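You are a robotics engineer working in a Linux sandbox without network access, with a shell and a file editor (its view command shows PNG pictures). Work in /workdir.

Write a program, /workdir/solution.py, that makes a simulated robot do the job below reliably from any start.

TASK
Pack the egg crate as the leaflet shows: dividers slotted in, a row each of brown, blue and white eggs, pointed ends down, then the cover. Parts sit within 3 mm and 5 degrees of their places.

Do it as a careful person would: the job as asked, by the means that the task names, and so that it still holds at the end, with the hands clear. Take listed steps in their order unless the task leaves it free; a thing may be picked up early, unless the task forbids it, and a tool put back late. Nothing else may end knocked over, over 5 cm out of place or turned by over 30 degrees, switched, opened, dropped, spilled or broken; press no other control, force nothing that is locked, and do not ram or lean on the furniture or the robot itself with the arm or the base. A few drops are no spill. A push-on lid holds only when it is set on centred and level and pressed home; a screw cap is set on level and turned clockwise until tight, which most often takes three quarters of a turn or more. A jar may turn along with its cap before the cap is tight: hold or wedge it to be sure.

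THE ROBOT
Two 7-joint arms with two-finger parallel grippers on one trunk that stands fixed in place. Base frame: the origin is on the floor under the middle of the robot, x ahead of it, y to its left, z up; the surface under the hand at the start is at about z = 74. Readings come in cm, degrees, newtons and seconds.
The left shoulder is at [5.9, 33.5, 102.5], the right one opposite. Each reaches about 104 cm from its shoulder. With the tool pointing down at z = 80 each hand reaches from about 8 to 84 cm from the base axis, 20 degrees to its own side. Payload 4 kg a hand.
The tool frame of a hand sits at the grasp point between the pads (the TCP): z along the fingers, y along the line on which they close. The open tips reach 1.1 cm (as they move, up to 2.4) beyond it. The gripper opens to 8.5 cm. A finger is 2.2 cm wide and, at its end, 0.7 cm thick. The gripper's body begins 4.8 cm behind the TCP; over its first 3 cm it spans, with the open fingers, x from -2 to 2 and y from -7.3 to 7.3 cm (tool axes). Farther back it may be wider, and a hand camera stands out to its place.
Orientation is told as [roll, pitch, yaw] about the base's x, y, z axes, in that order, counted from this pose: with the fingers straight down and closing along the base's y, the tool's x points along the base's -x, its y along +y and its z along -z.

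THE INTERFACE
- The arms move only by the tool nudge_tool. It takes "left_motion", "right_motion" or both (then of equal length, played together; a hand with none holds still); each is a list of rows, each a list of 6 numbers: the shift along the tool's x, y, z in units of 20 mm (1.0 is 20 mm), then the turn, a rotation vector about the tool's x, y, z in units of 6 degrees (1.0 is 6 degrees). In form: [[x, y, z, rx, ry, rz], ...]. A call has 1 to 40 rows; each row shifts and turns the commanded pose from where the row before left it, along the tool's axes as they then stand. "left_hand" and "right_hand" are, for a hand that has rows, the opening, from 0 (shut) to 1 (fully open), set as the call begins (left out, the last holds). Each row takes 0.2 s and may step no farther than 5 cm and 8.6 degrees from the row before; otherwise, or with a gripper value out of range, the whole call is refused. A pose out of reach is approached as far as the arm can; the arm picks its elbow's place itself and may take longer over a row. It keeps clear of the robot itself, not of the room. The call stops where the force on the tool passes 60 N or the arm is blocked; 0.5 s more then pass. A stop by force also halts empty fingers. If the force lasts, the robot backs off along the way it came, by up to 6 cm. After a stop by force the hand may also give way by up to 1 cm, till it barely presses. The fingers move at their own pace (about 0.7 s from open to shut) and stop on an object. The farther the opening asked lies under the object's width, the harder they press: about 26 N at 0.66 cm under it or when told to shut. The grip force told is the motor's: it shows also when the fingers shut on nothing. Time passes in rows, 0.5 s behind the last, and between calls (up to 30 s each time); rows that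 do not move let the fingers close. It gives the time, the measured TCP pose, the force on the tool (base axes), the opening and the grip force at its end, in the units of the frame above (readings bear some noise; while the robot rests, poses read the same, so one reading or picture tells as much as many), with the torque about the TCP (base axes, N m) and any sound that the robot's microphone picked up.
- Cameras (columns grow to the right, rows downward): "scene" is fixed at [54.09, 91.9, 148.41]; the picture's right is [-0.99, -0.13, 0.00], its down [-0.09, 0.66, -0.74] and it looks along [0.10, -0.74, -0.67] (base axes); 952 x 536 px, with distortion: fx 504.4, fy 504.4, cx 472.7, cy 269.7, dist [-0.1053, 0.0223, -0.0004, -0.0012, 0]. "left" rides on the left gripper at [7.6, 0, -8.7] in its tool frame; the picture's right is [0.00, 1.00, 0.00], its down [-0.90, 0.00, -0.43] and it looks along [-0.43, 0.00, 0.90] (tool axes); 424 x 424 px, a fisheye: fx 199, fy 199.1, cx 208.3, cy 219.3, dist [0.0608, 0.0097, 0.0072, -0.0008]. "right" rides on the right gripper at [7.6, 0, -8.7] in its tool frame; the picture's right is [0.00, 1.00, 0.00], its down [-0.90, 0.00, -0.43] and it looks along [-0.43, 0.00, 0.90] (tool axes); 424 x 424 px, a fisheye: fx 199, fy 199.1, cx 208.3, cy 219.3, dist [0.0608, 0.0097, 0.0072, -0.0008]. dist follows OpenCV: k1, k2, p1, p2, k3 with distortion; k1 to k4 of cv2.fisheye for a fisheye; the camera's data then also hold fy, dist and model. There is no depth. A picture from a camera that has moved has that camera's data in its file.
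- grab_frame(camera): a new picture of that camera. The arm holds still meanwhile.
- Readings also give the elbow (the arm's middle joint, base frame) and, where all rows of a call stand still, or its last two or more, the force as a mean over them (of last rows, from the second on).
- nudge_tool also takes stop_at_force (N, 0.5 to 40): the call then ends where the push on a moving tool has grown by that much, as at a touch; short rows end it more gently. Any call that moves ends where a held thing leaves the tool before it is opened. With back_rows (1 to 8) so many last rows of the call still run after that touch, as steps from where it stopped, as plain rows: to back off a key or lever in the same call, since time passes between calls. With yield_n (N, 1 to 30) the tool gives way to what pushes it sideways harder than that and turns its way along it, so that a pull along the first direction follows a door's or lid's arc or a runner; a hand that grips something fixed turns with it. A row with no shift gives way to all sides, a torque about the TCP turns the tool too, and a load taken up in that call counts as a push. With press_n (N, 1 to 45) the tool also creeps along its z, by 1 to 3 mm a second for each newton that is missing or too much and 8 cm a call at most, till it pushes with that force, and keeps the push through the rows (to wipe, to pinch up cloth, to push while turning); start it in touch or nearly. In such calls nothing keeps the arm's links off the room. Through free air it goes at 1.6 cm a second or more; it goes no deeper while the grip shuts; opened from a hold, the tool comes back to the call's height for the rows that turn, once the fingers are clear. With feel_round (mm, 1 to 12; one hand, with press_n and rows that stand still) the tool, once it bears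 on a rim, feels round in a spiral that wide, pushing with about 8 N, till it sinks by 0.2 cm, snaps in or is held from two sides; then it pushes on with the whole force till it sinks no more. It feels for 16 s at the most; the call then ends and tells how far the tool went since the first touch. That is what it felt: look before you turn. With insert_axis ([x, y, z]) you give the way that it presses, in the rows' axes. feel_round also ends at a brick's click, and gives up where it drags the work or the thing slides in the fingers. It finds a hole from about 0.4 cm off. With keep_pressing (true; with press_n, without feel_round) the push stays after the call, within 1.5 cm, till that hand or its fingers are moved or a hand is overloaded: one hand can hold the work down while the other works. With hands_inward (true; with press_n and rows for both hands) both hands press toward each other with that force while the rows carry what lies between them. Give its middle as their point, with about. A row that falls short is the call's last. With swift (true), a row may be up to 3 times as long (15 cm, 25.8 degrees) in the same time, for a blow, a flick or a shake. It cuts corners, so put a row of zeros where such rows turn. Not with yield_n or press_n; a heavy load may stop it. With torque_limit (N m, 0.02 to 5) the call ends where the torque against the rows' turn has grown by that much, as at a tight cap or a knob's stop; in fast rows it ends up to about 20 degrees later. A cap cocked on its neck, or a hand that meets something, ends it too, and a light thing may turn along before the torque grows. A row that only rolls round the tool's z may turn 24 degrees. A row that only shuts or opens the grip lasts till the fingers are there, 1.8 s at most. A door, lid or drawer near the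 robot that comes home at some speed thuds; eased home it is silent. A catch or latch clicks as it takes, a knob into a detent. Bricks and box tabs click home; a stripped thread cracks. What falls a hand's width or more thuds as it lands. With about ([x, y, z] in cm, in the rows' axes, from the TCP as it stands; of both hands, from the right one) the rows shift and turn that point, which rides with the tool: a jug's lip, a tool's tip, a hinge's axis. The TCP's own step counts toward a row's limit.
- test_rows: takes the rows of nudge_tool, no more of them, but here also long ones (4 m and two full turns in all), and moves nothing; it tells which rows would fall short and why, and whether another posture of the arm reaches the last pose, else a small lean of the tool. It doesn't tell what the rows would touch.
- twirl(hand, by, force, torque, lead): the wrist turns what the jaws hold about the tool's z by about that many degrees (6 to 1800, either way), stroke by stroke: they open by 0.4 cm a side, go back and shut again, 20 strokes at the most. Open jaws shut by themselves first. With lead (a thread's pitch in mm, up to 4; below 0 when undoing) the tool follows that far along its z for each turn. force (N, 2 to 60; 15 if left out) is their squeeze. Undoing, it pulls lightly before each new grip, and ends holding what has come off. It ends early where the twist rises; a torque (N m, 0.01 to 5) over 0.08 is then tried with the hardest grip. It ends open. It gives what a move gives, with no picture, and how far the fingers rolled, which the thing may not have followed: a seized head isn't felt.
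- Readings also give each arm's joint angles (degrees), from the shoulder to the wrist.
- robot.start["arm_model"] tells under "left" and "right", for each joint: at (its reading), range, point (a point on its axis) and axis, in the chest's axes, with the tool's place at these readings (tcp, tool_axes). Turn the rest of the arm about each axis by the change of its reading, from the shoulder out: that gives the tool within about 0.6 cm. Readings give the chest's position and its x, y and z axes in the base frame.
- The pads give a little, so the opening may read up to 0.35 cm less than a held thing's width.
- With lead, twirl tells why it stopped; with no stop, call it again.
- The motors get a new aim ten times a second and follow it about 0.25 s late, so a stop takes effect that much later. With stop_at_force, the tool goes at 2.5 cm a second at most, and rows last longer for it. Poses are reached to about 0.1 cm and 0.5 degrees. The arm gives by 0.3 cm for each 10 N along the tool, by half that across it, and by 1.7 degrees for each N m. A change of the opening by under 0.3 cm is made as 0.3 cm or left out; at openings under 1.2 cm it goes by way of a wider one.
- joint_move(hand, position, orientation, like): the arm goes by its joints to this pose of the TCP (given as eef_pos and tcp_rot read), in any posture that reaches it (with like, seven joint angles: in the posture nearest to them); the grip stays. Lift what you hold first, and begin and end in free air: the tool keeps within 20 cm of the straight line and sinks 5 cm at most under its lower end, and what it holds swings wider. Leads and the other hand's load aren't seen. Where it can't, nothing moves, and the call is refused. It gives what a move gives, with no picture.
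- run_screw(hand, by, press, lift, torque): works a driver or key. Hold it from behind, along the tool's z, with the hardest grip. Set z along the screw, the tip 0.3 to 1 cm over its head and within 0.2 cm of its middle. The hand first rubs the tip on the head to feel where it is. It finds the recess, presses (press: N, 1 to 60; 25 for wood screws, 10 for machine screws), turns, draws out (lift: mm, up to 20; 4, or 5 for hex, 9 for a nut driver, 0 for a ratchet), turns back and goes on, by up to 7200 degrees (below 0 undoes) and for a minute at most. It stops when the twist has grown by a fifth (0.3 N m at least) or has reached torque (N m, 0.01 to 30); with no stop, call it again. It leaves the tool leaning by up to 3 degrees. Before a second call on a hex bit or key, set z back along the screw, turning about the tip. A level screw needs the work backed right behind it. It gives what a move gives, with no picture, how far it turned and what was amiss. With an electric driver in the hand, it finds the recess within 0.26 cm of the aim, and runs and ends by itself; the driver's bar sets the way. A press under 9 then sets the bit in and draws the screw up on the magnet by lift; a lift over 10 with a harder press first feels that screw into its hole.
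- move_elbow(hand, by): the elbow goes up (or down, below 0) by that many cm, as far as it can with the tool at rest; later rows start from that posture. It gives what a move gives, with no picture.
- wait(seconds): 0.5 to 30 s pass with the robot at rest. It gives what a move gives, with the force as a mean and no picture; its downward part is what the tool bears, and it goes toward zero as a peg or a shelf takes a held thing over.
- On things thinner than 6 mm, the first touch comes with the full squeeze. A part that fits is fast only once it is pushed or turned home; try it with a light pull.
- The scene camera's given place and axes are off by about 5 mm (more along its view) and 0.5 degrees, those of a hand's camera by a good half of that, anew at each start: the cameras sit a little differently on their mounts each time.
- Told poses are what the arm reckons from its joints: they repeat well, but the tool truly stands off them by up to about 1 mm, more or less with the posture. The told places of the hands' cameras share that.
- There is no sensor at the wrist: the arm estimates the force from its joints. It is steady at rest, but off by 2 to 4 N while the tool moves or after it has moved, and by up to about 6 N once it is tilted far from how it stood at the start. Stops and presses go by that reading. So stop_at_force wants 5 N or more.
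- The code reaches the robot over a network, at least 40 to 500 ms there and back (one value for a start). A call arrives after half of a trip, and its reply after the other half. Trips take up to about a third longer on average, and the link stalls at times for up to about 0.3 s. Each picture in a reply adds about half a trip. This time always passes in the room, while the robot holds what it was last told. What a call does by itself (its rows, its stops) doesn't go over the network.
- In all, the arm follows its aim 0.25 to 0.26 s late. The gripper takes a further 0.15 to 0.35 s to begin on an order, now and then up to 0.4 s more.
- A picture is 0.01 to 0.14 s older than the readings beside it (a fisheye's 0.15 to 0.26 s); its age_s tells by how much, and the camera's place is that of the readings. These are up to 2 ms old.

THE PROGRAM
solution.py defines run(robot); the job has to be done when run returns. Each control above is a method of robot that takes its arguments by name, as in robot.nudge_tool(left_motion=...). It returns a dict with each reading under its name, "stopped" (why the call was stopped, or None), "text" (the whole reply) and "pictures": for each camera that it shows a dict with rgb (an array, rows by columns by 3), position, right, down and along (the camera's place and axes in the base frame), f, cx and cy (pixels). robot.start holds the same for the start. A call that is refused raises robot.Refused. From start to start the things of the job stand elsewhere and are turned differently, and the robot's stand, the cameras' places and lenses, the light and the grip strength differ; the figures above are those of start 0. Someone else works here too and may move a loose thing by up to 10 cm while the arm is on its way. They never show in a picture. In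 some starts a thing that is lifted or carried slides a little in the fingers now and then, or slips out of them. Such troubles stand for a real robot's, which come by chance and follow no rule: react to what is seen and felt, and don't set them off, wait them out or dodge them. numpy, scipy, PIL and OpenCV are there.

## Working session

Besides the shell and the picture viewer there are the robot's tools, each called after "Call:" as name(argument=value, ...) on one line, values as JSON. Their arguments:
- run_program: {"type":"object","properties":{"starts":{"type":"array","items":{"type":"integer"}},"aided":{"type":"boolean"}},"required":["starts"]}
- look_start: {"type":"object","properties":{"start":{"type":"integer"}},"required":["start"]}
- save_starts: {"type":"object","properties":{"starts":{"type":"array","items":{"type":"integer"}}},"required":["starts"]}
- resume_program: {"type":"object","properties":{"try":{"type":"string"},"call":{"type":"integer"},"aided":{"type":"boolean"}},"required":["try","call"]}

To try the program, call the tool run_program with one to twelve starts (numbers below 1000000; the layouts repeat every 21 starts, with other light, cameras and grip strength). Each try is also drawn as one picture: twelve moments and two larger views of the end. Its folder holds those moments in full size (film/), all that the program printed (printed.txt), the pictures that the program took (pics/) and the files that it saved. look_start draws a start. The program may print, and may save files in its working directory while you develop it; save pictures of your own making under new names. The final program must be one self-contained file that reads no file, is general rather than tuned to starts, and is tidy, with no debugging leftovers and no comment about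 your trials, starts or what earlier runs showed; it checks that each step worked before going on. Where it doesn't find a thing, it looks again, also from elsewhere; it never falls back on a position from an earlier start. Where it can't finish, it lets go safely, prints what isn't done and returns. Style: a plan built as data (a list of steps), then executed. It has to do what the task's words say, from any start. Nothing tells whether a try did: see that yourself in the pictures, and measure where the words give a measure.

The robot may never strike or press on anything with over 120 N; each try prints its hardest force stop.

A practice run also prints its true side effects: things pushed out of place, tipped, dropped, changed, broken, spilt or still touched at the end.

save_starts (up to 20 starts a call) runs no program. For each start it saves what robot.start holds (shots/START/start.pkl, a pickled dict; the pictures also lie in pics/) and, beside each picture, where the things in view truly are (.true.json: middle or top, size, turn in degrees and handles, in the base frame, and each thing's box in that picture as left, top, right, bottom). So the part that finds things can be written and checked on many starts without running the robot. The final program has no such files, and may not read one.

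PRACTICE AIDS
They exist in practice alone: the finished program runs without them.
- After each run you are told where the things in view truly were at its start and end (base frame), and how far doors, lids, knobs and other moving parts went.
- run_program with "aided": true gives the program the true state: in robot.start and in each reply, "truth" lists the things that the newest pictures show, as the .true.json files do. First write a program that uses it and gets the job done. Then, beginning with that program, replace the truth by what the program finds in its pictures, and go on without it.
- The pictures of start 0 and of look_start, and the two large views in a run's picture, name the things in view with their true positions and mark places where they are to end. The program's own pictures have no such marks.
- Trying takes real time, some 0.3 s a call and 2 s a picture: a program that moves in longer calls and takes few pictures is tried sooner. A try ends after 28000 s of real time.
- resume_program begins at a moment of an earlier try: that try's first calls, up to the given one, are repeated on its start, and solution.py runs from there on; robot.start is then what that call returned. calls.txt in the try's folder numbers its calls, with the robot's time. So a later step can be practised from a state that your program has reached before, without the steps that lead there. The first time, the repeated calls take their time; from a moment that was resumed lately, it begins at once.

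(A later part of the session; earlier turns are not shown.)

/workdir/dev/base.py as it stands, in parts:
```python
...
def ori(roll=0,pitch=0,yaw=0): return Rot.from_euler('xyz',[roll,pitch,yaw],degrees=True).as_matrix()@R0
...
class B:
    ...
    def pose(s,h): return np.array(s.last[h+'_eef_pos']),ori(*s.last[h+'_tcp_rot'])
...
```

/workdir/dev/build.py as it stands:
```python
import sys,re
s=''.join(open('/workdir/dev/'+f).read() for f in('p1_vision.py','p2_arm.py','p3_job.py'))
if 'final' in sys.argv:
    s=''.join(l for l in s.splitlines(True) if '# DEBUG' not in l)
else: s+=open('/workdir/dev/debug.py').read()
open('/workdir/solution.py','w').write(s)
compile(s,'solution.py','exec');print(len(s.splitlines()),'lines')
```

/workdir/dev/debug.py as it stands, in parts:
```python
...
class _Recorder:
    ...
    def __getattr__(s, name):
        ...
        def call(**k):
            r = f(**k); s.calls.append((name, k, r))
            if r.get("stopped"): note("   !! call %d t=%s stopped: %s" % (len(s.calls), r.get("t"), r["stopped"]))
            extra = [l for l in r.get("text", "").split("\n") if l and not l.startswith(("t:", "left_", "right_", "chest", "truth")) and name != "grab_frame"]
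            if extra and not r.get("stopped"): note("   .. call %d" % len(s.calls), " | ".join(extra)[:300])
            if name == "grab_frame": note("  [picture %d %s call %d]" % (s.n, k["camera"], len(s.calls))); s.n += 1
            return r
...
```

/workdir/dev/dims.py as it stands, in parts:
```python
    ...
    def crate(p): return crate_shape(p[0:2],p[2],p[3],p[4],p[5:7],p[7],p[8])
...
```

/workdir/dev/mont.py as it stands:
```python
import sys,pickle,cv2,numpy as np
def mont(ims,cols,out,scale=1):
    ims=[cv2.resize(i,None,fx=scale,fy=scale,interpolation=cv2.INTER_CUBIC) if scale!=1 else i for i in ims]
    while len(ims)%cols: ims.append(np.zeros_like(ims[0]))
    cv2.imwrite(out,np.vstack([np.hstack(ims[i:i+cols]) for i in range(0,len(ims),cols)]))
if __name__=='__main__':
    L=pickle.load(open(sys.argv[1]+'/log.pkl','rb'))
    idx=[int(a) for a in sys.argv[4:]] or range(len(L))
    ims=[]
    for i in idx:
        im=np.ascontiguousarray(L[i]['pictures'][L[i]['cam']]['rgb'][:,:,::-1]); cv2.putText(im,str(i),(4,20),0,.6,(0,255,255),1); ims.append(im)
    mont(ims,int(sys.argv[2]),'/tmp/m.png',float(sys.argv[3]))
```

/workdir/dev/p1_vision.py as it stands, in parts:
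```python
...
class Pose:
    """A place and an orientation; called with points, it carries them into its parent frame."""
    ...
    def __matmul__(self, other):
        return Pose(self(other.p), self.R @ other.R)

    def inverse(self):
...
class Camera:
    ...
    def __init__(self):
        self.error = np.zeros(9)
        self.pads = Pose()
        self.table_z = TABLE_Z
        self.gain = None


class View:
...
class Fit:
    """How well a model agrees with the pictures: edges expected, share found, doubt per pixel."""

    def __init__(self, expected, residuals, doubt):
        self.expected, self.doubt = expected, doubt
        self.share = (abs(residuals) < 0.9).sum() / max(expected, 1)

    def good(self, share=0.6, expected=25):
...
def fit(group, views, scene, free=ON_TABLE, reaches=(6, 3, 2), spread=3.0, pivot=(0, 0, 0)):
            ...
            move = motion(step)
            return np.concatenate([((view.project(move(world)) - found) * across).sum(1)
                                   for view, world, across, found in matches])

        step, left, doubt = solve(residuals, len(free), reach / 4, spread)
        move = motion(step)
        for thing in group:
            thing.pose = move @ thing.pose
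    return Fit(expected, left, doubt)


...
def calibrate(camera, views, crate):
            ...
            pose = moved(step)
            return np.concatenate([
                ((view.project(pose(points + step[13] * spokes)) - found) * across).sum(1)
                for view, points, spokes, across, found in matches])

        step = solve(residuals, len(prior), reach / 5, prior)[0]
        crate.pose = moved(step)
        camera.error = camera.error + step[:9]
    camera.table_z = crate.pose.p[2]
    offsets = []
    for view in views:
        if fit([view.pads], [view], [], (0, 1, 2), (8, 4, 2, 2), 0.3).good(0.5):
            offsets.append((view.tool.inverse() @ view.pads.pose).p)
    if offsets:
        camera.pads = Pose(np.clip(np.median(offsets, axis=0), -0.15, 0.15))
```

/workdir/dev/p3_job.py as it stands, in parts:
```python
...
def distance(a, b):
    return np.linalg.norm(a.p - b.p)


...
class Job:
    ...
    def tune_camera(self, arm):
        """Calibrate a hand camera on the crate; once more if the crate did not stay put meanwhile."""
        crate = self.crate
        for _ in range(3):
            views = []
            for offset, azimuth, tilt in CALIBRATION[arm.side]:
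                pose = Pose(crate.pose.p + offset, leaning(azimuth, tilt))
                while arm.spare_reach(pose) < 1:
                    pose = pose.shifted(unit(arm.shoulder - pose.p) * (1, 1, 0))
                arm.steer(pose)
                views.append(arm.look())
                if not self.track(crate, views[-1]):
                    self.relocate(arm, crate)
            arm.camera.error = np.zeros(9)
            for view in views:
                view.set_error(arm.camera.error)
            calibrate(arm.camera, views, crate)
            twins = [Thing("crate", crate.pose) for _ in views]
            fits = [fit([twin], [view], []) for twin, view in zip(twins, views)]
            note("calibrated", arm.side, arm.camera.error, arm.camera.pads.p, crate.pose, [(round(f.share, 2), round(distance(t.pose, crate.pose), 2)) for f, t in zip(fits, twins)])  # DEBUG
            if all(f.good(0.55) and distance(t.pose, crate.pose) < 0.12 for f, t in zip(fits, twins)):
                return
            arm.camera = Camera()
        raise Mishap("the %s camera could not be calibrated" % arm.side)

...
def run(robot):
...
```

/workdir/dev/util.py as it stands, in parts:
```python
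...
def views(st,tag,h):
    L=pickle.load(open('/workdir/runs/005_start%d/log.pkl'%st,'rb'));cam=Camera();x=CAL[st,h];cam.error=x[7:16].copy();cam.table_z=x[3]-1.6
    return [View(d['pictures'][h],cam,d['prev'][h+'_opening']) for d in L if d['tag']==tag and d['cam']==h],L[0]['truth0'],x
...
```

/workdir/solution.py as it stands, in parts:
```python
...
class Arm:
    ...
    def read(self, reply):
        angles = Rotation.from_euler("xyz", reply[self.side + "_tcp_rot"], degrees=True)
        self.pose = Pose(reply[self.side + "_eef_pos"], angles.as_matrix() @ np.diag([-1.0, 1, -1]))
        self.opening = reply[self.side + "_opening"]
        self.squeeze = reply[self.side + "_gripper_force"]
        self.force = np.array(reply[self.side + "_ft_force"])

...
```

Call:
run_program(starts=[0], aided=true)

```text
start 0: the program ran to its end; ended at 72 s after 38 calls; force stops 0; side effects: none; picture: runs/007_start0/film.png
truly, at the start (base frame, cm): egg crate middle [70.8, 15.0, 75.7], turned -101.0 degrees; long divider middle [48.8, 28.7, 75.7], turned -67.0 degrees; long divider middle [51.9, 30.0, 75.7], turned -67.0 degrees; short divider middle [49.4, -10.1, 75.7], turned -91.0 degrees; short divider middle [52.8, -10.1, 75.7], turned -91.0 degrees; short divider middle [56.2, -10.2, 75.7], turned -91.0 degrees; white egg middle [70.5, -29.6, 77.4], turned -98.0 degrees; white egg middle [66.8, -9.7, 77.4], turned -98.0 degrees; white egg middle [77.7, -24.1, 77.4], turned -98.0 degrees; white egg middle [72.3, -16.9, 77.4], turned -98.0 degrees; blue egg middle [65.1, -22.4, 77.4], turned -98.0 degrees; blue egg middle [76.9, -30.4, 77.4], turned -98.0 degrees; blue egg middle [73.1, -10.5, 77.4], turned -98.0 degrees; blue egg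 middle [78.6, -17.7, 77.4], turned -98.0 degrees; brown egg middle [71.4, -23.2, 77.4], turned -98.0 degrees; brown egg middle [65.9, -16.0, 77.4], turned -98.0 degrees
truly, at the end (base frame, cm): egg crate middle [70.8, 15.0, 75.7], turned -101.0 degrees; long divider middle [48.8, 28.7, 75.7], turned -67.0 degrees; long divider middle [51.9, 30.0, 75.7], turned -67.0 degrees; short divider middle [49.4, -10.1, 75.7], turned -91.0 degrees; short divider middle [52.8, -10.1, 75.7], turned -91.0 degrees; short divider middle [56.2, -10.2, 75.7], turned -91.0 degrees; white egg middle [70.5, -29.6, 77.4], turned -98.0 degrees; white egg middle [66.8, -9.7, 77.4], turned -98.0 degrees; white egg middle [77.7, -24.1, 77.4], turned -98.0 degrees; white egg middle [72.3, -16.9, 77.4], turned -98.0 degrees; blue egg middle [65.1, -22.4, 77.4], turned -98.0 degrees; blue egg middle [76.9, -30.4, 77.4], turned -98.0 degrees; blue egg middle [73.1, -10.5, 77.4], turned -98.0 degrees; blue egg middle [78.6, -17.7, 77.4], turned -98.0 degrees; brown egg middle [71.4, -23.2, 77.4], turned -98.0 degrees; brown egg middle [65.9, -16.0, 77.4], turned -98.0 degrees
Not done: the crate is not to be seen
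```

```bash
cd /workdir && grep -v agree runs/007_start0/notes.txt | head -40; grep agree runs/007_start0/notes.txt | tail -32; ls runs/007_start0/pics | head -40
```

```text
   .. call 1 left joints allow a turn about the tool's z of: [230.0, -210.0]
   .. call 2 right joints allow a turn about the tool's z of: [170.0, -240.0]
   .. call 3 left joints allow a turn about the tool's z of: [250.0, -170.0]
  [picture 0 left call 4]
   .. call 5 left joints allow a turn about the tool's z of: [230.0, -210.0]
   .. call 6 right joints allow a turn about the tool's z of: [210.0, -260.0]
  [picture 1 right call 7]
   .. call 8 right joints allow a turn about the tool's z of: [160.0, -260.0]
  [picture 2 right call 9]
   .. call 10 right joints allow a turn about the tool's z of: [210.0, -220.0]
  [picture 3 right call 11]
   .. call 12 right joints allow a turn about the tool's z of: [200.0, -210.0]
  [picture 4 right call 13]
   .. call 14 right joints allow a turn about the tool's z of: [240.0, -240.0]
  [picture 5 right call 15]
   .. call 16 right joints allow a turn about the tool's z of: [250.0, -160.0]
  [picture 6 right call 17]
calibrated right [ 0.09 -0.07 -0.11  0.07 -0.02 -0.14 -0.15  0.01 -0.03] [-0.15 -0.01  0.14] <70.86 14.95 73.80 y-101.5 t0.0> [(np.float64(0.92), np.float64(0.02)), (np.float64(0.85), np.float64(0.0)), (np.float64(0.72), np.float64(0.02)), (np.float64(0.92), np.float64(0.04)), (np.float64(0.91), np.float64(0.03))]
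   .. call 18 right joints allow a turn about the tool's z of: [170.0, -250.0]
   .. call 19 left joints allow a turn about the tool's z of: [290.0, -100.0]
  [picture 7 left call 20]
   .. call 21 left joints allow a turn about the tool's z of: [210.0, -210.0]
  [picture 8 left call 22]
   .. call 23 left joints allow a turn about the tool's z of: [280.0, -150.0]
  [picture 9 left call 24]
   .. call 25 left joints allow a turn about the tool's z of: [240.0, -200.0]
  [picture 10 left call 26]
   .. call 27 left joints allow a turn about the tool's z of: [290.0, -320.0]
  [picture 11 left call 28]
   .. call 29 left joints allow a turn about the tool's z of: [180.0, -250.0]
  [picture 12 left call 30]
   .. call 31 left joints allow a turn about the tool's z of: [220.0, -210.0]
  [picture 13 left call 32]
   .. call 33 left joints allow a turn about the tool's z of: [230.0, -230.0]
  [picture 14 left call 34]
   .. call 35 left joints allow a turn about the tool's z of: [220.0, -220.0]
  [picture 15 left call 36]
   .. call 37 left joints allow a turn about the tool's z of: [210.0, -210.0]
  [picture 16 left call 38]
PRINT Not done: the crate is not to be seen
   agree crate <70.36 14.99 74.00 y-101.5 t0.0> 0.43/473 bare 0.00
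   agree crate <70.37 14.99 74.00 y-101.5 t0.0> 0.44/476 bare 0.00
   agree crate <71.50 20.56 74.00 y-101.5 t0.0> 0.28/581 bare 0.12
   agree crate <70.71 15.69 74.00 y-86.6 t0.0> 0.07/503 bare 0.09
   agree crate <70.49 15.16 74.00 y-102.8 t0.0> 0.27/483 bare 0.01
   agree crate <70.59 15.23 74.00 y-101.2 t0.0> 0.62/616 bare 0.00
   agree crate <70.64 15.24 74.00 y-101.4 t0.0> 0.75/208 bare 0.03
   agree crate <70.94 15.15 74.00 y-102.8 t0.0> 0.00/0 bare 0.40
   agree crate <70.87 15.04 74.00 y-102.4 t0.0> 0.00/0 bare 0.40
   agree crate <69.88 9.92 74.00 y-102.7 t0.0> 0.00/0 bare 0.35
   agree crate <70.95 15.57 74.00 y-102.9 t0.0> 0.00/0 bare 0.39
   agree crate <70.03 7.24 74.00 y-103.3 t0.0> 0.00/0 bare 0.35
   agree crate <70.73 15.32 74.00 y-102.7 t0.0> 0.00/0 bare 0.42
   agree crate <70.73 15.32 74.00 y-102.7 t0.0> 0.00/0 bare 0.42
   agree crate <69.66 10.08 74.00 y-102.8 t0.0> 0.00/0 bare 0.37
   agree crate <70.75 16.05 74.00 y-103.1 t0.0> 0.00/0 bare 0.40
   agree crate <70.72 15.06 74.00 y-105.3 t0.0> 0.00/0 bare 0.42
   agree crate <70.65 15.32 74.00 y-102.7 t0.0> 0.00/0 bare 0.43
   agree crate <70.65 15.31 74.00 y-102.7 t0.0> 0.00/0 bare 0.43
   agree crate <69.57 10.02 74.00 y-102.7 t0.0> 0.00/0 bare 0.40
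   agree crate <69.94 10.50 74.00 y-99.3 t0.0> 0.00/0 bare 0.40
   agree crate <70.53 15.85 74.00 y-102.1 t0.0> 0.00/0 bare 0.42
   agree crate <70.69 15.38 74.00 y-102.7 t0.0> 0.00/0 bare 0.44
   agree crate <70.69 15.38 74.00 y-102.7 t0.0> 0.00/0 bare 0.44
   agree crate <69.62 10.12 74.00 y-102.9 t0.0> 0.00/0 bare 0.34
   agree crate <70.55 13.25 74.00 y-103.1 t0.0> 0.00/0 bare 0.41
   agree crate <70.84 15.64 74.00 y-98.4 t0.0> 0.00/0 bare 0.45
   agree crate <70.80 15.10 74.00 y-102.6 t0.0> 0.00/0 bare 0.45
   agree crate <70.80 15.10 74.00 y-102.6 t0.0> 0.00/0 bare 0.45
   agree crate <69.70 9.87 74.00 y-102.4 t0.0> 0.00/0 bare 0.43
   agree crate <69.95 9.89 74.00 y-97.8 t0.0> 0.00/0 bare 0.44
   agree crate <76.13 14.11 74.00 y-102.5 t0.0> 0.00/0 bare 0.42
000_left.json
000_left.png
000_right.json
000_right.png
000_scene.json
000_scene.png
006_left.json
006_left.png
010_right.json
010_right.png
013_right.json
013_right.png
015_right.json
015_right.png
017_right.json
017_right.png
020_right.json
020_right.png
023_right.json
023_right.png
027_left.json
027_left.png
030_left.json
030_left.png
032_left.json
032_left.png
035_left.json
035_left.png
037_left.json
037_left.png
039_left.json
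039_left.png
042_left.json
042_left.png
045_left.json
045_left.png
047_left.json
047_left.png
050_left.json
050_left.png
```

```bash
cd /workdir && cat > dev/rp.py <<'E'
"""replay helpers"""
import sys,pickle,glob,numpy as np,cv2
sys.path.insert(0,'/workdir');sys.path.insert(0,'/workdir/dev')
from mont import mont
def load(run):
    d=glob.glob('/workdir/runs/%s*'%run)[0] if not run.startswith('/') else run
    start,calls=pickle.load(open(d+'/calls.pkl','rb'))
    for c in calls:
        for p in c[2].get('pictures',{}).values(): p['rgb']=cv2.imdecode(p['rgb'],1)
    return start,calls
def pics(calls): return [c[2]['pictures'][c[1]['camera']] for c in calls if c[0]=='grab_frame']
class End(BaseException): pass
class Replay:
    is_replay=True
    class Refused(Exception): pass
    def __init__(s,run): s.start,s.calls=load(run);s.i=0
    def __getattr__(s,name):
        def f(**k):
            if s.i>=len(s.calls) or s.calls[s.i][0]!=name: raise End(s.i)
            s.i+=1;return s.calls[s.i-1][2]
        return f
if __name__=='__main__':
    P=pics(load(sys.argv[1])[1]);ims=[]
    for i in [int(a) for a in sys.argv[4:]] or range(len(P)):
        im=np.ascontiguousarray(P[i]['rgb'][:,:,::-1]);cv2.putText(im,str(i),(4,20),0,.6,(0,255,255),1);ims.append(im)
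    mont(ims,int(sys.argv[2]),'/tmp/m.png',float(sys.argv[3]))
E
python3 dev/rp.py 007 5 0.8 2 3 4 5 6 7 8 9 10 11 12 13 14 15 16; grep -A3 'picture' runs/007_start0/notes.txt | grep -v '\.\. call' | sed -n 20,70p
```

```text
   agree crate <70.72 14.91 74.00 y-101.7 t0.0> 0.49/656 bare 0.01
   agree crate <69.58 9.40 74.00 y-101.6 t0.0> 0.39/640 bare 0.17
--
  [picture 5 right call 15]
   agree crate <70.64 14.80 74.00 y-101.9 t0.0> 0.54/456 bare 0.00
   agree crate <70.64 14.78 74.00 y-101.9 t0.0> 0.55/456 bare 0.00
   agree crate <71.79 20.39 74.00 y-100.4 t0.0> 0.21/570 bare 0.09
--
  [picture 6 right call 17]
   agree crate <70.70 14.75 74.00 y-101.5 t0.0> 0.49/517 bare 0.00
   agree crate <70.70 14.75 74.00 y-101.5 t0.0> 0.49/517 bare 0.00
   agree crate <71.82 20.31 74.00 y-101.6 t0.0> 0.34/624 bare 0.09
--
  [picture 7 left call 20]
   agree crate <70.44 14.69 74.00 y-101.4 t0.0> 0.39/511 bare 0.00
   agree crate <70.43 14.69 74.00 y-101.4 t0.0> 0.39/512 bare 0.00
   agree crate <64.94 15.80 74.00 y-101.4 t0.0> 0.26/489 bare 0.19
--
  [picture 8 left call 22]
   agree crate <70.68 15.32 74.00 y-101.4 t0.0> 0.72/635 bare 0.00
  [picture 9 left call 24]
   agree crate <70.36 14.99 74.00 y-101.5 t0.0> 0.43/473 bare 0.00
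   agree crate <70.37 14.99 74.00 y-101.5 t0.0> 0.44/476 bare 0.00
   agree crate <71.50 20.56 74.00 y-101.5 t0.0> 0.28/581 bare 0.12
--
  [picture 10 left call 26]
   agree crate <70.59 15.23 74.00 y-101.2 t0.0> 0.62/616 bare 0.00
  [picture 11 left call 28]
   agree crate <70.64 15.24 74.00 y-101.4 t0.0> 0.75/208 bare 0.03
  [picture 12 left call 30]
   agree crate <70.94 15.15 74.00 y-102.8 t0.0> 0.00/0 bare 0.40
   agree crate <70.87 15.04 74.00 y-102.4 t0.0> 0.00/0 bare 0.40
   agree crate <69.88 9.92 74.00 y-102.7 t0.0> 0.00/0 bare 0.35
--
  [picture 13 left call 32]
   agree crate <70.73 15.32 74.00 y-102.7 t0.0> 0.00/0 bare 0.42
   agree crate <70.73 15.32 74.00 y-102.7 t0.0> 0.00/0 bare 0.42
   agree crate <69.66 10.08 74.00 y-102.8 t0.0> 0.00/0 bare 0.37
--
  [picture 14 left call 34]
   agree crate <70.65 15.32 74.00 y-102.7 t0.0> 0.00/0 bare 0.43
   agree crate <70.65 15.31 74.00 y-102.7 t0.0> 0.00/0 bare 0.43
   agree crate <69.57 10.02 74.00 y-102.7 t0.0> 0.00/0 bare 0.40
--
  [picture 15 left call 36]
   agree crate <70.69 15.38 74.00 y-102.7 t0.0> 0.00/0 bare 0.44
   agree crate <70.69 15.38 74.00 y-102.7 t0.0> 0.00/0 bare 0.44
   agree crate <69.62 10.12 74.00 y-102.9 t0.0> 0.00/0 bare 0.34
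--
  [picture 16 left call 38]
   agree crate <70.80 15.10 74.00 y-102.6 t0.0> 0.00/0 bare 0.45
```

View /tmp/m.png

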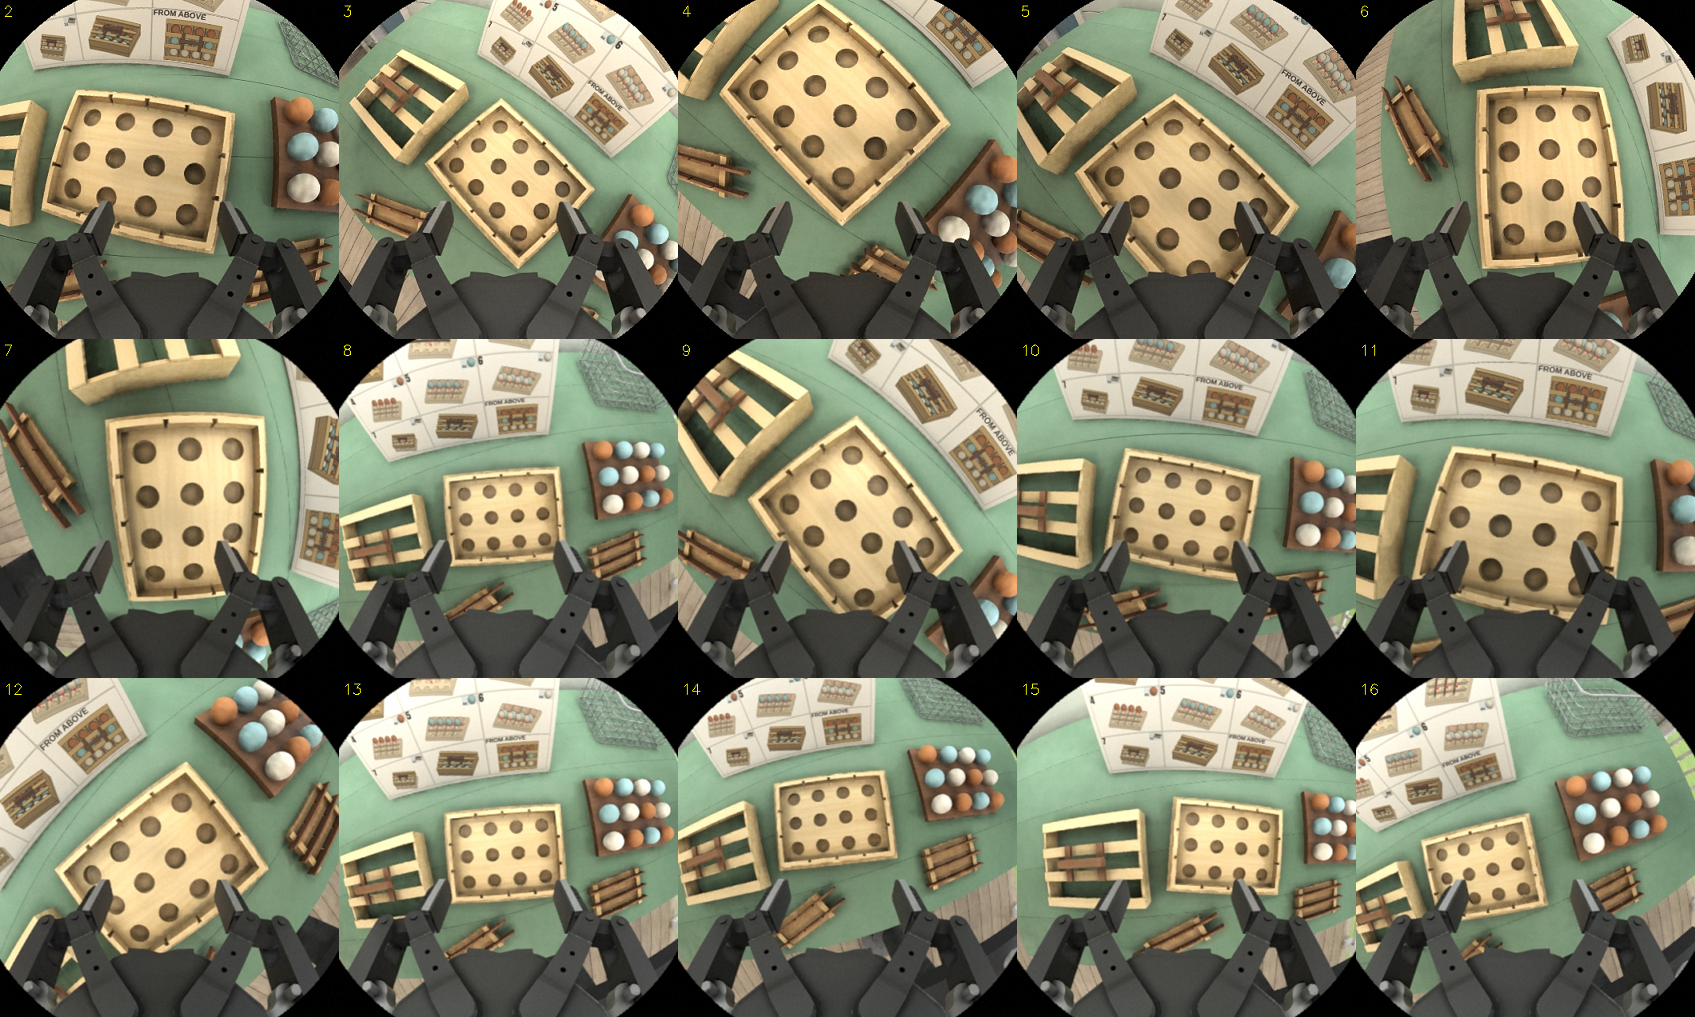

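```bash
cd /workdir && python3 - <<'E'
s=open('dev/p1_vision.py').read()
s=s.replace('''        return Pose(self(other.p), self.R @ other.R)
''','''        R = self.R @ other.R
        return Pose(self(other.p), 1.5 * R - 0.5 * R @ R.T @ R)
''')
s=s.replace('''        self.gain = None
''','''        self.gain = None
        self.slack = 1.6
''')
s=s.replace('''    def __init__(self, expected, residuals, doubt):
        self.expected, self.doubt = expected, doubt
        self.share = (abs(residuals) < 0.9).sum() / max(expected, 1)
''','''    def __init__(self, expected, found, doubt):
        self.expected, self.share, self.doubt = expected, found / max(expected, 1), doubt
''')
s=s.replace("return Fit(expected, left, doubt)","return Fit(expected, (abs(left) < views[0].camera.slack).sum(), doubt)")
s=s.replace("    camera.table_z = crate.pose.p[2]\n","    camera.table_z, camera.slack = crate.pose.p[2], 0.9\n")
open('dev/p1_vision.py','w').write(s)
s=open('dev/debug.py').read()
s=s.replace('"chest", "truth"))','"chest", "truth", "left joints", "right joints"))')
open('dev/debug.py','w').write(s)
s=open('dev/p3_job.py').read()
s=s.replace("[(round(f.share, 2), round(distance(t.pose, crate.pose), 2)) for f, t in zip(fits, twins)]","np.array([(f.share, distance(t.pose, crate.pose)) for f, t in zip(fits, twins)]).T.tolist().__repr__()[:0], np.array([f.share for f in fits]), np.array([distance(t.pose, crate.pose) for t in twins])")
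s=s.replace("np.array([(f.share, distance(t.pose, crate.pose)) for f, t in zip(fits, twins)]).T.tolist().__repr__()[:0], ","")
open('dev/p3_job.py','w').write(s)
E
python3 dev/build.py; cat > dev/replay.py <<'E'
import sys;sys.path.insert(0,'/workdir/dev')
from rp import *
import solution
try: solution.run(Replay(sys.argv[1]))
except End as e: print('END',e)
E
python3 dev/replay.py 007 | grep -A1 -E 'picture|calib' | tail -32
```

```text
1166 lines
  [picture 0 left call 4]
   agree crate <70.44 15.47 74.00 y-101.4 t0.0> 0.91/674 bare 0.01
--
  [picture 1 right call 7]
   agree tray <71.63 -20.01 74.00 y-97.8 t0.0> 0.97/821 bare 0.01
--
  [picture 2 right call 9]
   agree crate <70.68 15.06 74.00 y-101.4 t0.0> 0.69/610 bare 0.01
  [picture 3 right call 11]
   agree crate <70.73 14.94 74.00 y-101.7 t0.0> 0.96/616 bare 0.00
  [picture 4 right call 13]
   agree crate <70.72 14.91 74.00 y-101.7 t0.0> 0.77/656 bare 0.01
  [picture 5 right call 15]
   agree crate <70.64 14.80 74.00 y-101.9 t0.0> 0.78/456 bare 0.00
  [picture 6 right call 17]
   agree crate <70.70 14.75 74.00 y-101.5 t0.0> 0.85/517 bare 0.00
calibrated right [ 0.09 -0.07 -0.11  0.07 -0.02 -0.14 -0.15  0.01 -0.03] [-0.15 -0.01  0.14] <70.86 14.95 73.80 y-101.5 t0.0> [0.92 0.85 0.72 0.92 0.91] [0.02 0.   0.02 0.04 0.03]
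  [picture 7 left call 20]
   agree crate <70.44 14.69 74.00 y-101.4 t0.0> 0.69/511 bare 0.00
```

Call:
run_program(starts=[0], aided=true)

```text
start 0: the program ran to its end; ended at 525 s after 301 calls; force stops 0; side effects: none; picture: runs/008_start0/film.png
truly, at the start (base frame, cm): egg crate middle [70.8, 15.0, 75.7], turned -101.0 degrees; long divider middle [48.8, 28.7, 75.7], turned -67.0 degrees; long divider middle [51.9, 30.0, 75.7], turned -67.0 degrees; short divider middle [49.4, -10.1, 75.7], turned -91.0 degrees; short divider middle [52.8, -10.1, 75.7], turned -91.0 degrees; short divider middle [56.2, -10.2, 75.7], turned -91.0 degrees; white egg middle [70.5, -29.6, 77.4], turned -98.0 degrees; white egg middle [66.8, -9.7, 77.4], turned -98.0 degrees; white egg middle [77.7, -24.1, 77.4], turned -98.0 degrees; white egg middle [72.3, -16.9, 77.4], turned -98.0 degrees; blue egg middle [65.1, -22.4, 77.4], turned -98.0 degrees; blue egg middle [76.9, -30.4, 77.4], turned -98.0 degrees; blue egg middle [73.1, -10.5, 77.4], turned -98.0 degrees; blue egg middle [78.6, -17.7, 77.4], turned -98.0 degrees; brown egg middle [71.4, -23.2, 77.4], turned -98.0 degrees; brown egg middle [65.9, -16.0, 77.4], turned -98.0 degrees
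truly, at the end (base frame, cm): egg crate middle [70.7, 14.9, 75.7], turned -101.0 degrees; long divider middle [48.8, 28.7, 75.7], turned -67.0 degrees; long divider middle [51.9, 30.0, 75.7], turned -67.0 degrees; short divider middle [71.8, 20.4, 76.5], turned -11.0 degrees; short divider middle [52.8, -10.1, 75.7], turned -91.0 degrees; short divider middle [56.2, -10.2, 75.7], turned -91.0 degrees; white egg middle [63.6, 7.8, 77.4], turned -68.0 degrees; white egg middle [66.9, 24.3, 77.4], turned -113.0 degrees; white egg middle [64.7, 13.3, 77.4], turned -68.0 degrees; white egg middle [65.8, 18.8, 77.4], turned -88.0 degrees; blue egg middle [70.2, 12.2, 77.4], turned -68.0 degrees; blue egg middle [69.1, 6.7, 77.4], turned -87.0 degrees; blue egg middle [72.4, 23.2, 77.4], turned -113.0 degrees; blue egg middle [71.3, 17.7, 77.4], turned -135.0 degrees; brown egg middle [75.7, 11.1, 77.4], turned -101.0 degrees; brown egg middle [76.8, 16.5, 77.4], turned -111.0 degrees
far long divider: it is not in its holder
far long divider: it is not in its holder
far long divider: it is not in its holder
far long divider: it is not in its holder
far long divider: it is not in its holder
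near long divider: it is not in its holder
near long divider: it is not in its holder
near long divider: it is not in its holder
near long divider: it is not in its holder
near long divider: it is not in its holder
middle short divider: it is not in its holder
middle short divider: it is not in its holder
middle short divider: it is not in its holder
middle short divider: it is not in its holder
middle short divider: it is not in its holder
right short divider: it is not in its holder
right short divider: it is not in its holder
right short divider: it is not in its holder
right short divider: it is not in its holder
right short divider: it is not in its holder
```

```bash
cd /workdir && grep -v picture runs/008_start0/notes.txt | grep -v option | awk '/calib/||/STEP far/{p=1} /STEP near/{p=0} /STEP left short/{p=1} /STEP blue egg 4/{p=0} /STEP cover/{p=1} p' | cut -c1-170| uniq | head -120; grep placed runs/008_start0/notes.txt
```

```text
calibrated right [ 0.07 -0.1  -0.06  0.15 -0.32 -0.24 -0.68 -1.37 -0.62] [-0.09  0.01  0.1 ] <70.86 14.94 73.89 y-101.4 t0.0> [0.83 0.86 0.76 0.87 0.93] [0.01 0.01 0.01 0
   agree crate <70.41 14.68 74.00 y-101.4 t0.0> 0.65/516 bare 0.00
   agree crate <70.35 14.98 74.00 y-101.4 t0.0> 0.76/497 bare 0.00
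   agree crate <70.55 15.25 74.00 y-101.2 t0.0> 0.88/616 bare 0.00
   agree crate <70.48 15.15 74.00 y-101.3 t0.0> 0.59/428 bare 0.01
   agree crate <70.87 15.31 74.00 y-101.3 t0.0> 0.77/492 bare 0.00
   agree crate <71.16 15.19 74.00 y-101.4 t0.0> 0.75/546 bare 0.00
calibrated left [ 0.19 -0.1  -0.41  0.38 -0.56  0.8  -0.38 -3.28 -0.71] [-0.01 -0.02 -0.08] <70.77 14.87 74.05 y-102.2 t0.0> [0.8  0.7  0.89 0.88 0.75 0.72] [0.01 0.02 0.
STEP far long divider
   agree long rack <50.39 29.27 74.05 y-68.1 t0.0> 0.71/321 bare 0.00
   measure long <51.97 29.89 75.75 y-68.1 t0.0> 0.32/124 False
PRINT far long divider: it is not in its holder
   agree long rack <50.38 29.28 74.05 y-68.0 t0.0> 0.66/322 bare 0.00
   measure long <51.95 29.90 75.75 y-67.9 t0.0> 0.30/122 False
PRINT far long divider: it is not in its holder
   agree long rack <50.38 29.30 74.05 y-68.0 t0.0> 0.66/322 bare 0.00
   measure long <51.92 29.92 75.75 y-67.8 t0.0> 0.31/122 False
PRINT far long divider: it is not in its holder
   agree long rack <50.38 29.29 74.05 y-68.0 t0.0> 0.68/320 bare 0.00
   measure long <51.96 29.90 75.75 y-67.9 t0.0> 0.33/122 False
PRINT far long divider: it is not in its holder
   agree long rack <50.38 29.30 74.05 y-68.0 t0.0> 0.69/322 bare 0.00
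   measure long <51.94 29.91 75.75 y-67.8 t0.0> 0.31/122 False
PRINT far long divider: it is not in its holder
STEP left short divider
   agree short rack <52.88 -10.19 74.05 y-91.4 t0.0> 0.72/412 bare 0.00
   measure short <49.46 -10.15 75.75 y-91.4 t0.0> 0.40/89 True
   hold 0.38 22.9 [-0.9  0.9  1.5]
   hold 0.38 22.3 [-0.3  0.5 -2.1]
   hold 0.38 22.5 [ 1.2  0.4 -0.1]
   in hand [-0.03 -0.12 -0.05] [ 0.    0.32 -0.8 ] 1.00/53 [0.07 0.02 0.1  0.98 0.21]
   agree crate <70.73 14.88 74.05 y-102.2 t0.0> 0.90/439 bare 0.00
   entry [-0.06 -0.02 -0.03] [-0.18  0.12 -0.01]
   !! call 83 t=117.5 stopped: stopped in row 7 (left hand): the force on the tool changed by as much as was asked; the commanded pose now lies on the row's line, as far 
   down [0.09 0.01 0.86] [-0.1 -0.2  3.4]
   hold 0.38 22.4 [ 0.7  0.7 -1.2]
   in hand [0.07 0.01 0.  ] [ 0.   -0.28  0.12] 0.98/52 [0.07 0.02 0.1  0.98 0.21]
   agree crate <70.71 14.86 74.05 y-102.1 t0.0> 0.91/429 bare 0.00
   entry [-0.03 -0.    0.07] [0.03 0.16 0.17]
   down [ 0.02  0.05 -0.02] [ 2.9 -0.4  3.1]
   agree crate <70.72 14.85 74.05 y-102.0 t0.0> 0.90/526 bare 0.00
   measure short <71.88 20.32 76.55 y-12.0 t0.0> 0.91/94 True
   placed <-0.00 -0.01 0.00 y0.1 t0.0>
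STEP brown egg 2
   agree tray <71.86 -20.13 73.89 y-97.8 t0.0> 0.94/483 bare 0.00
   measure brown <65.96 -16.09 77.69 y-97.8 t0.2> 1.00/64 True
   hold 4.19 5.8 [ 1.6  0.3 -0.7]
   hold 4.19 5.4 [ 1.5  0.9 -2.3]
   hold 4.19 5.6 [ 1.7  1.7 -2.1]
   in hand [ 0.01 -0.11 -0.55] [-0. -0. -0.] 0.95/20 [0.03 0.03 0.11]
   agree crate <70.77 14.92 73.89 y-101.3 t0.0> 0.95/154 bare 0.00
   entry [ 0.02 -0.03 -0.01] [-0.12  0.04 -0.27]
   down [ 0.01  0.04 -0.05] [ 1.8 -0.2 -1.4]
   agree crate <70.84 14.91 73.89 y-101.5 t0.0> 0.82/220 bare 0.00
   measure brown <76.91 16.49 77.69 y-101.5 t2.4> 0.62/64 True
   placed <0.04 0.04 -0.00 y0.0 t2.4>
STEP brown egg 1
   agree tray <71.74 -19.98 74.05 y-98.6 t0.0> 0.90/492 bare 0.04
   measure brown <79.50 -11.42 77.85 y-98.6 t1.2> 1.00/64 True
   hold 4.16 6.5 [-1.8  0.5  2.3]
   hold 4.16 6.4 [ 1.2 -0.5 -1.2]
   hold 4.16 6.8 [ 0.9 -0.2 -0.4]
   in hand [-0.06  0.11 -0.39] [ 0. -0. -0.] 1.00/24 [0.03 0.02 0.1 ]
   agree crate <70.75 14.97 74.05 y-102.2 t0.0> 0.90/404 bare 0.00
   entry [-0.02 -0.03  0.03] [0.12 0.18 0.14]
   down [ 0.09  0.03 -0.09] [0.6 0.5 1. ]
   agree crate <70.73 15.00 74.05 y-102.3 t0.0> 0.84/496 bare 0.00
   measure brown <77.99 22.22 77.84 y-102.5 t9.0> 0.58/57 False
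   placed <-0.19 -0.03 -0.02 y-0.2 t9.0>
STEP brown egg 3
   agree tray <71.88 -20.08 73.89 y-97.8 t0.0> 1.00/471 bare 0.03
   measure brown <71.44 -23.25 77.69 y-97.8 t0.1> 1.00/64 True
   hold 4.19 7.4 [ 0.6  0.3 -1.4]
   hold 4.19 6.7 [ 1.7  0.6 -2.4]
   hold 4.19 6.8 [ 1.8  0.9 -2.1]
   in hand [ 0.07  0.   -0.36] [ 0. -0. -0.] 1.00/30 [0.02 0.03 0.1 ]
   agree crate <70.88 14.84 73.89 y-101.1 t0.0> 0.83/438 bare 0.00
   entry [-0.06 -0.01  0.  ] [0.14 0.09 0.1 ]
   down [ 0.03  0.02 -0.07] [ 0.2  0.3 -1.7]
   agree crate <70.84 14.85 73.89 y-101.2 t0.0> 0.79/487 bare 0.00
   measure brown <75.78 11.03 77.69 y-101.2 t1.0> 0.72/64 True
   placed <-0.01 -0.02 -0.00 y-0.0 t1.0>
STEP brown egg 4
   agree tray <71.86 -20.14 73.89 y-97.8 t0.0> 0.97/630 bare 0.02
   measure brown <64.24 -28.76 77.69 y-97.8 t1.4> 1.00/64 True
   hold 4.19 4.6 [ 1.1  1.3 -0.9]
   hold 4.19 5.1 [ 1.6  0.9 -3.4]
   hold 4.19 4.8 [ 1.6  0.6 -2.8]
   in hand [ 0.01  0.01 -0.32] [0. 0. 0.] 0.85/26 [0.02 0.03 0.1 ]
   agree crate <70.84 14.88 73.89 y-101.1 t0.0> 0.83/555 bare 0.00
   entry [-0.02 -0.    0.  ] [ 0.27  0.18 -0.2 ]
   down [-0.02 -0.03 -0.09] [ 1.1  0.1 -1.1]
   agree crate <70.83 14.87 73.89 y-101.1 t0.0> 0.77/639 bare 0.00
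   measure brown <74.73 5.56 77.69 y-101.1 t1.2> 0.47/64 False
   placed <-0.02 0.02 -0.00 y-0.0 t1.2>
STEP blue egg 3
   agree tray <71.90 -20.10 73.89 y-97.7 t0.0> 0.99/540 bare 0.01
   measure blue <65.12 -22.40 77.69 y-97.7 t0.4> 1.00/64 True
   hold 4.19 5.1 [ 0.5  0.7 -0.8]
   hold 4.19 4.9 [ 0.4  0.  -2.2]
   hold 4.19 5.3 [ 0.1  0.4 -3. ]
   in hand [ 0.03  0.05 -0.19] [-0.  0.  0.] 0.97/38 [0.02 0.01 0.07]
   agree crate <70.84 14.86 73.89 y-101.2 t0.0> 0.81/643 bare 0.00
   entry [0.04 0.05 0.07] [-0.36  0.24 -0.4 ]
   down [ 0.04  0.02 -0.05] [ 1.1 -0.3 -1.9]
   agree crate <70.83 14.88 73.89 y-101.3 t0.0> 0.78/705 bare 0.00
   measure blue <70.28 12.15 77.69 y-101.3 t0.5> 1.00/64 True
   placed <-0.01 -0.00 -0.00 y-0.0 t0.5>
STEP cover
   agree cover <71.56 46.10 74.05 y-94.2 t0.0> 0.86/456 bare 0.00
   measure cover <71.56 46.10 74.05 y-94.2 t0.0> 0.86/456 True
   hold 1.79 25.6 [-1.5  0.9  0.4]
   hold 1.79 25.4 [-0.5 -0.1 -3. ]
   hold 1.79 26.0 [-0.6  0.3 -2.4]
   in hand [-0.04 -0.03  0.01] [ 0.   -0.16 -0.3 ] 0.68/371 [0.01 0.01 0.02 0.15 0.07]
   agree crate <70.70 14.84 74.05 y-101.9 t0.0> 0.75/374 bare 0.01
   entry [ 0.06 -0.01  0.05] [-0.04  0.01  0.15]
   down [0.02 0.02 0.23] [0.1 1.8 3.1]
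   agree crate <70.74 14.81 74.05 y-102.1 t0.0> 0.56/679 bare 0.00
   measure cover <70.72 14.76 76.25 y-102.1 t0.0> 0.64/272 True
   placed <-0.00 -0.01 0.00 y0.1 t0.0>
   placed <0.04 0.04 -0.00 y0.0 t2.4>
   placed <-0.19 -0.03 -0.02 y-0.2 t9.0>
   placed <-0.01 -0.02 -0.00 y-0.0 t1.0>
   placed <-0.02 0.02 -0.00 y-0.0 t1.2>
   placed <-0.01 -0.00 -0.00 y-0.0 t0.5>
   placed <-0.02 0.01 -0.00 y0.0 t1.0>
   placed <-0.02 -0.01 -0.00 y-0.0 t1.1>
   placed <-0.01 -0.01 -0.00 y-0.0 t0.6>
   placed <-0.02 0.00 -0.00 y0.0 t0.9>
   placed <0.00 -0.03 -0.00 y0.0 t1.4>
   placed <-0.00 -0.01 -0.00 y-0.0 t0.6>
   placed <-0.02 -0.01 -0.00 y-0.0 t0.9>
   placed <0.06 -0.01 0.00 y0.0 t0.0>
```

View /workdir/runs/008_start0/film.png

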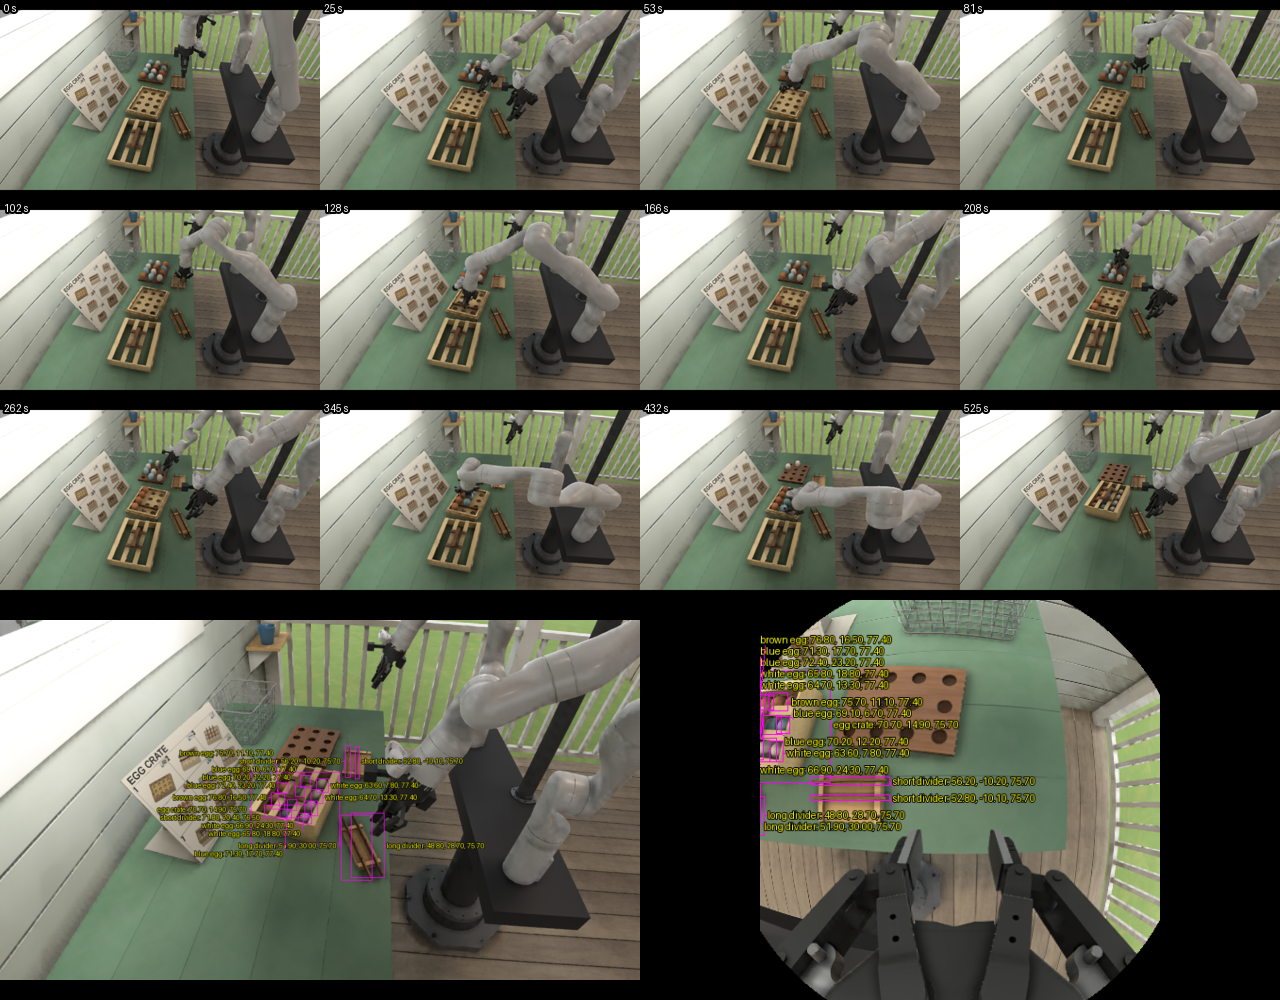

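```bash
cd /workdir && cat > dev/t5.py <<'E'
import sys;sys.path.insert(0,'/workdir/dev')
from rp import *
from base import ori
np.set_printoptions(suppress=True,precision=2,linewidth=200)
start,calls=load(sys.argv[1]);n=0;last=None
for i,(name,k,r) in enumerate(calls):
    if name!='grab_frame': last=r;continue
    h=k['camera'];p=np.array(last[h+'_eef_pos']);R=ori(*last[h+'_tcp_rot'])
    for t in r.get('truth',[]):
        if t['centre'][2]>79: print(n,h,t['name'],t['centre'],t['tilt'],t['yaw'],'rel',np.array(t['centre'])-p,'elbow',last[h+'_elbow'])
    n+=1
print([(t['name'],t['tilt']) for t in r['truth']])
print([c[2]['stopped'] for c in calls if c[2].get('stopped')][:2])
E
python3 dev/t5.py 008; grep -B1 -E 'in hand' runs/008_start0/notes.txt | grep -v '^--' | paste - - | cut -c1-120; python3 dev/rp.py 008 4 1 13 23 33 34 37 38 39 41
```

```text
34 left short divider [71.8, 20.3, 83.6] 0 -12.0 rel [ 0.4  -0.07 -1.9 ] elbow [39.0, 33.9, 128.51]
35 left short divider [71.9, 20.4, 83.5] 5 -11.0 rel [ 0.38 -0.1  -1.95] elbow [39.01, 33.59, 128.6]
38 right brown egg [76.7, 16.5, 84.7] 0 -117.0 rel [ 0.3   0.46 -1.92] elbow [41.59, -17.33, 118.52]
44 right brown egg [75.5, 11.1, 84.4] 1 -102.0 rel [ 0.35  0.35 -1.92] elbow [40.51, -20.32, 122.88]
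50 right blue egg [70.3, 12.1, 84.3] 0 -71.0 rel [ 0.39  0.31 -1.87] elbow [37.71, -19.4, 126.59]
53 right blue egg [69.2, 6.7, 84.5] 0 -87.0 rel [ 0.35  0.26 -2.  ] elbow [37.01, -23.3, 129.21]
56 left blue egg [71.5, 17.7, 84.4] 0 -131.0 rel [ 0.15 -0.35 -1.9 ] elbow [40.11, 51.6, 118.6]
59 left blue egg [72.7, 23.1, 84.4] 0 -116.0 rel [ 0.35 -0.41 -1.84] elbow [37.2, 54.2, 121.11]
62 right white egg [65.6, 18.8, 84.5] 0 -87.0 rel [ 0.31  0.27 -1.94] elbow [34.01, -13.1, 126.8]
65 left white egg [66.9, 24.3, 84.2] 0 -115.0 rel [ 0.22 -0.33 -1.91] elbow [33.69, 58.5, 121.29]
68 right white egg [64.6, 13.2, 84.6] 0 -72.0 rel [ 0.42  0.28 -1.92] elbow [31.7, -14.91, 130.52]
71 right white egg [63.6, 7.8, 84.5] 0 -71.0 rel [ 0.29  0.36 -1.99] elbow [31.49, -18.58, 132.7]
[('egg crate', 0), ('long divider', 0), ('long divider', 0), ('short divider', 0), ('short divider', 0), ('short divider', 0), ('white egg', 0), ('white egg', 0), ('white egg', 0), ('white egg', 1), ('blue egg', 0), ('blue egg', 2), ('blue egg', 0), ('blue egg', 0), ('brown egg', 1), ('brown egg', 4)]
["stopped in row 7 (left hand): the force on the tool changed by as much as was asked; the commanded pose now lies on the row's line, as far along as the tool got"]
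  [picture 34 left call 80]	   in hand [-0.03 -0.12 -0.05] [ 0.    0.32 -0.8 ] 1.00/53 [0.07 0.02 0.1  0.98 0.21]
  [picture 35 left call 86]	   in hand [0.07 0.01 0.  ] [ 0.   -0.28  0.12] 0.98/52 [0.07 0.02 0.1  0.98 0.21]
  [picture 38 right call 103]	   in hand [ 0.01 -0.11 -0.55] [-0. -0. -0.] 0.95/20 [0.03 0.03 0.11]
  [picture 41 left call 119]	   in hand [-0.06  0.11 -0.39] [ 0. -0. -0.] 1.00/24 [0.03 0.02 0.1 ]
  [picture 44 right call 136]	   in hand [ 0.07  0.   -0.36] [ 0. -0. -0.] 1.00/30 [0.02 0.03 0.1 ]
  [picture 47 right call 153]	   in hand [ 0.01  0.01 -0.32] [0. 0. 0.] 0.85/26 [0.02 0.03 0.1 ]
  [picture 50 right call 168]	   in hand [ 0.03  0.05 -0.19] [-0.  0.  0.] 0.97/38 [0.02 0.01 0.07]
  [picture 53 right call 185]	   in hand [ 0.03  0.02 -0.18] [0. 0. 0.] 0.89/38 [0.02 0.02 0.08]
  [picture 56 left call 202]	   in hand [-0.07  0.07 -0.17] [ 0. -0. -0.] 0.97/33 [0.02 0.02 0.08]
  [picture 59 left call 217]	   in hand [-0.03  0.1  -0.07] [-0. -0.  0.] 0.91/23 [0.04 0.02 0.1 ]
  [picture 62 right call 233]	   in hand [-0.02  0.04 -0.04] [-0. -0.  0.] 0.89/27 [0.03 0.02 0.09]
  [picture 65 left call 250]	   in hand [-0.01  0.03  0.04] [ 0. -0.  0.] 0.92/24 [0.04 0.02 0.13]
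  [picture 68 right call 266]	   in hand [ 0.01  0.05 -0.02] [-0. -0.  0.] 0.86/37 [0.02 0.02 0.08]
  [picture 71 right call 280]	   in hand [-0.   -0.01  0.11] [0. 0. 0.] 0.89/36 [0.03 0.02 0.08]
  [picture 74 left call 295]	   in hand [-0.04 -0.03  0.01] [ 0.   -0.16 -0.3 ] 0.68/371 [0.01 0.01 0.02 0.15 0.07]
```

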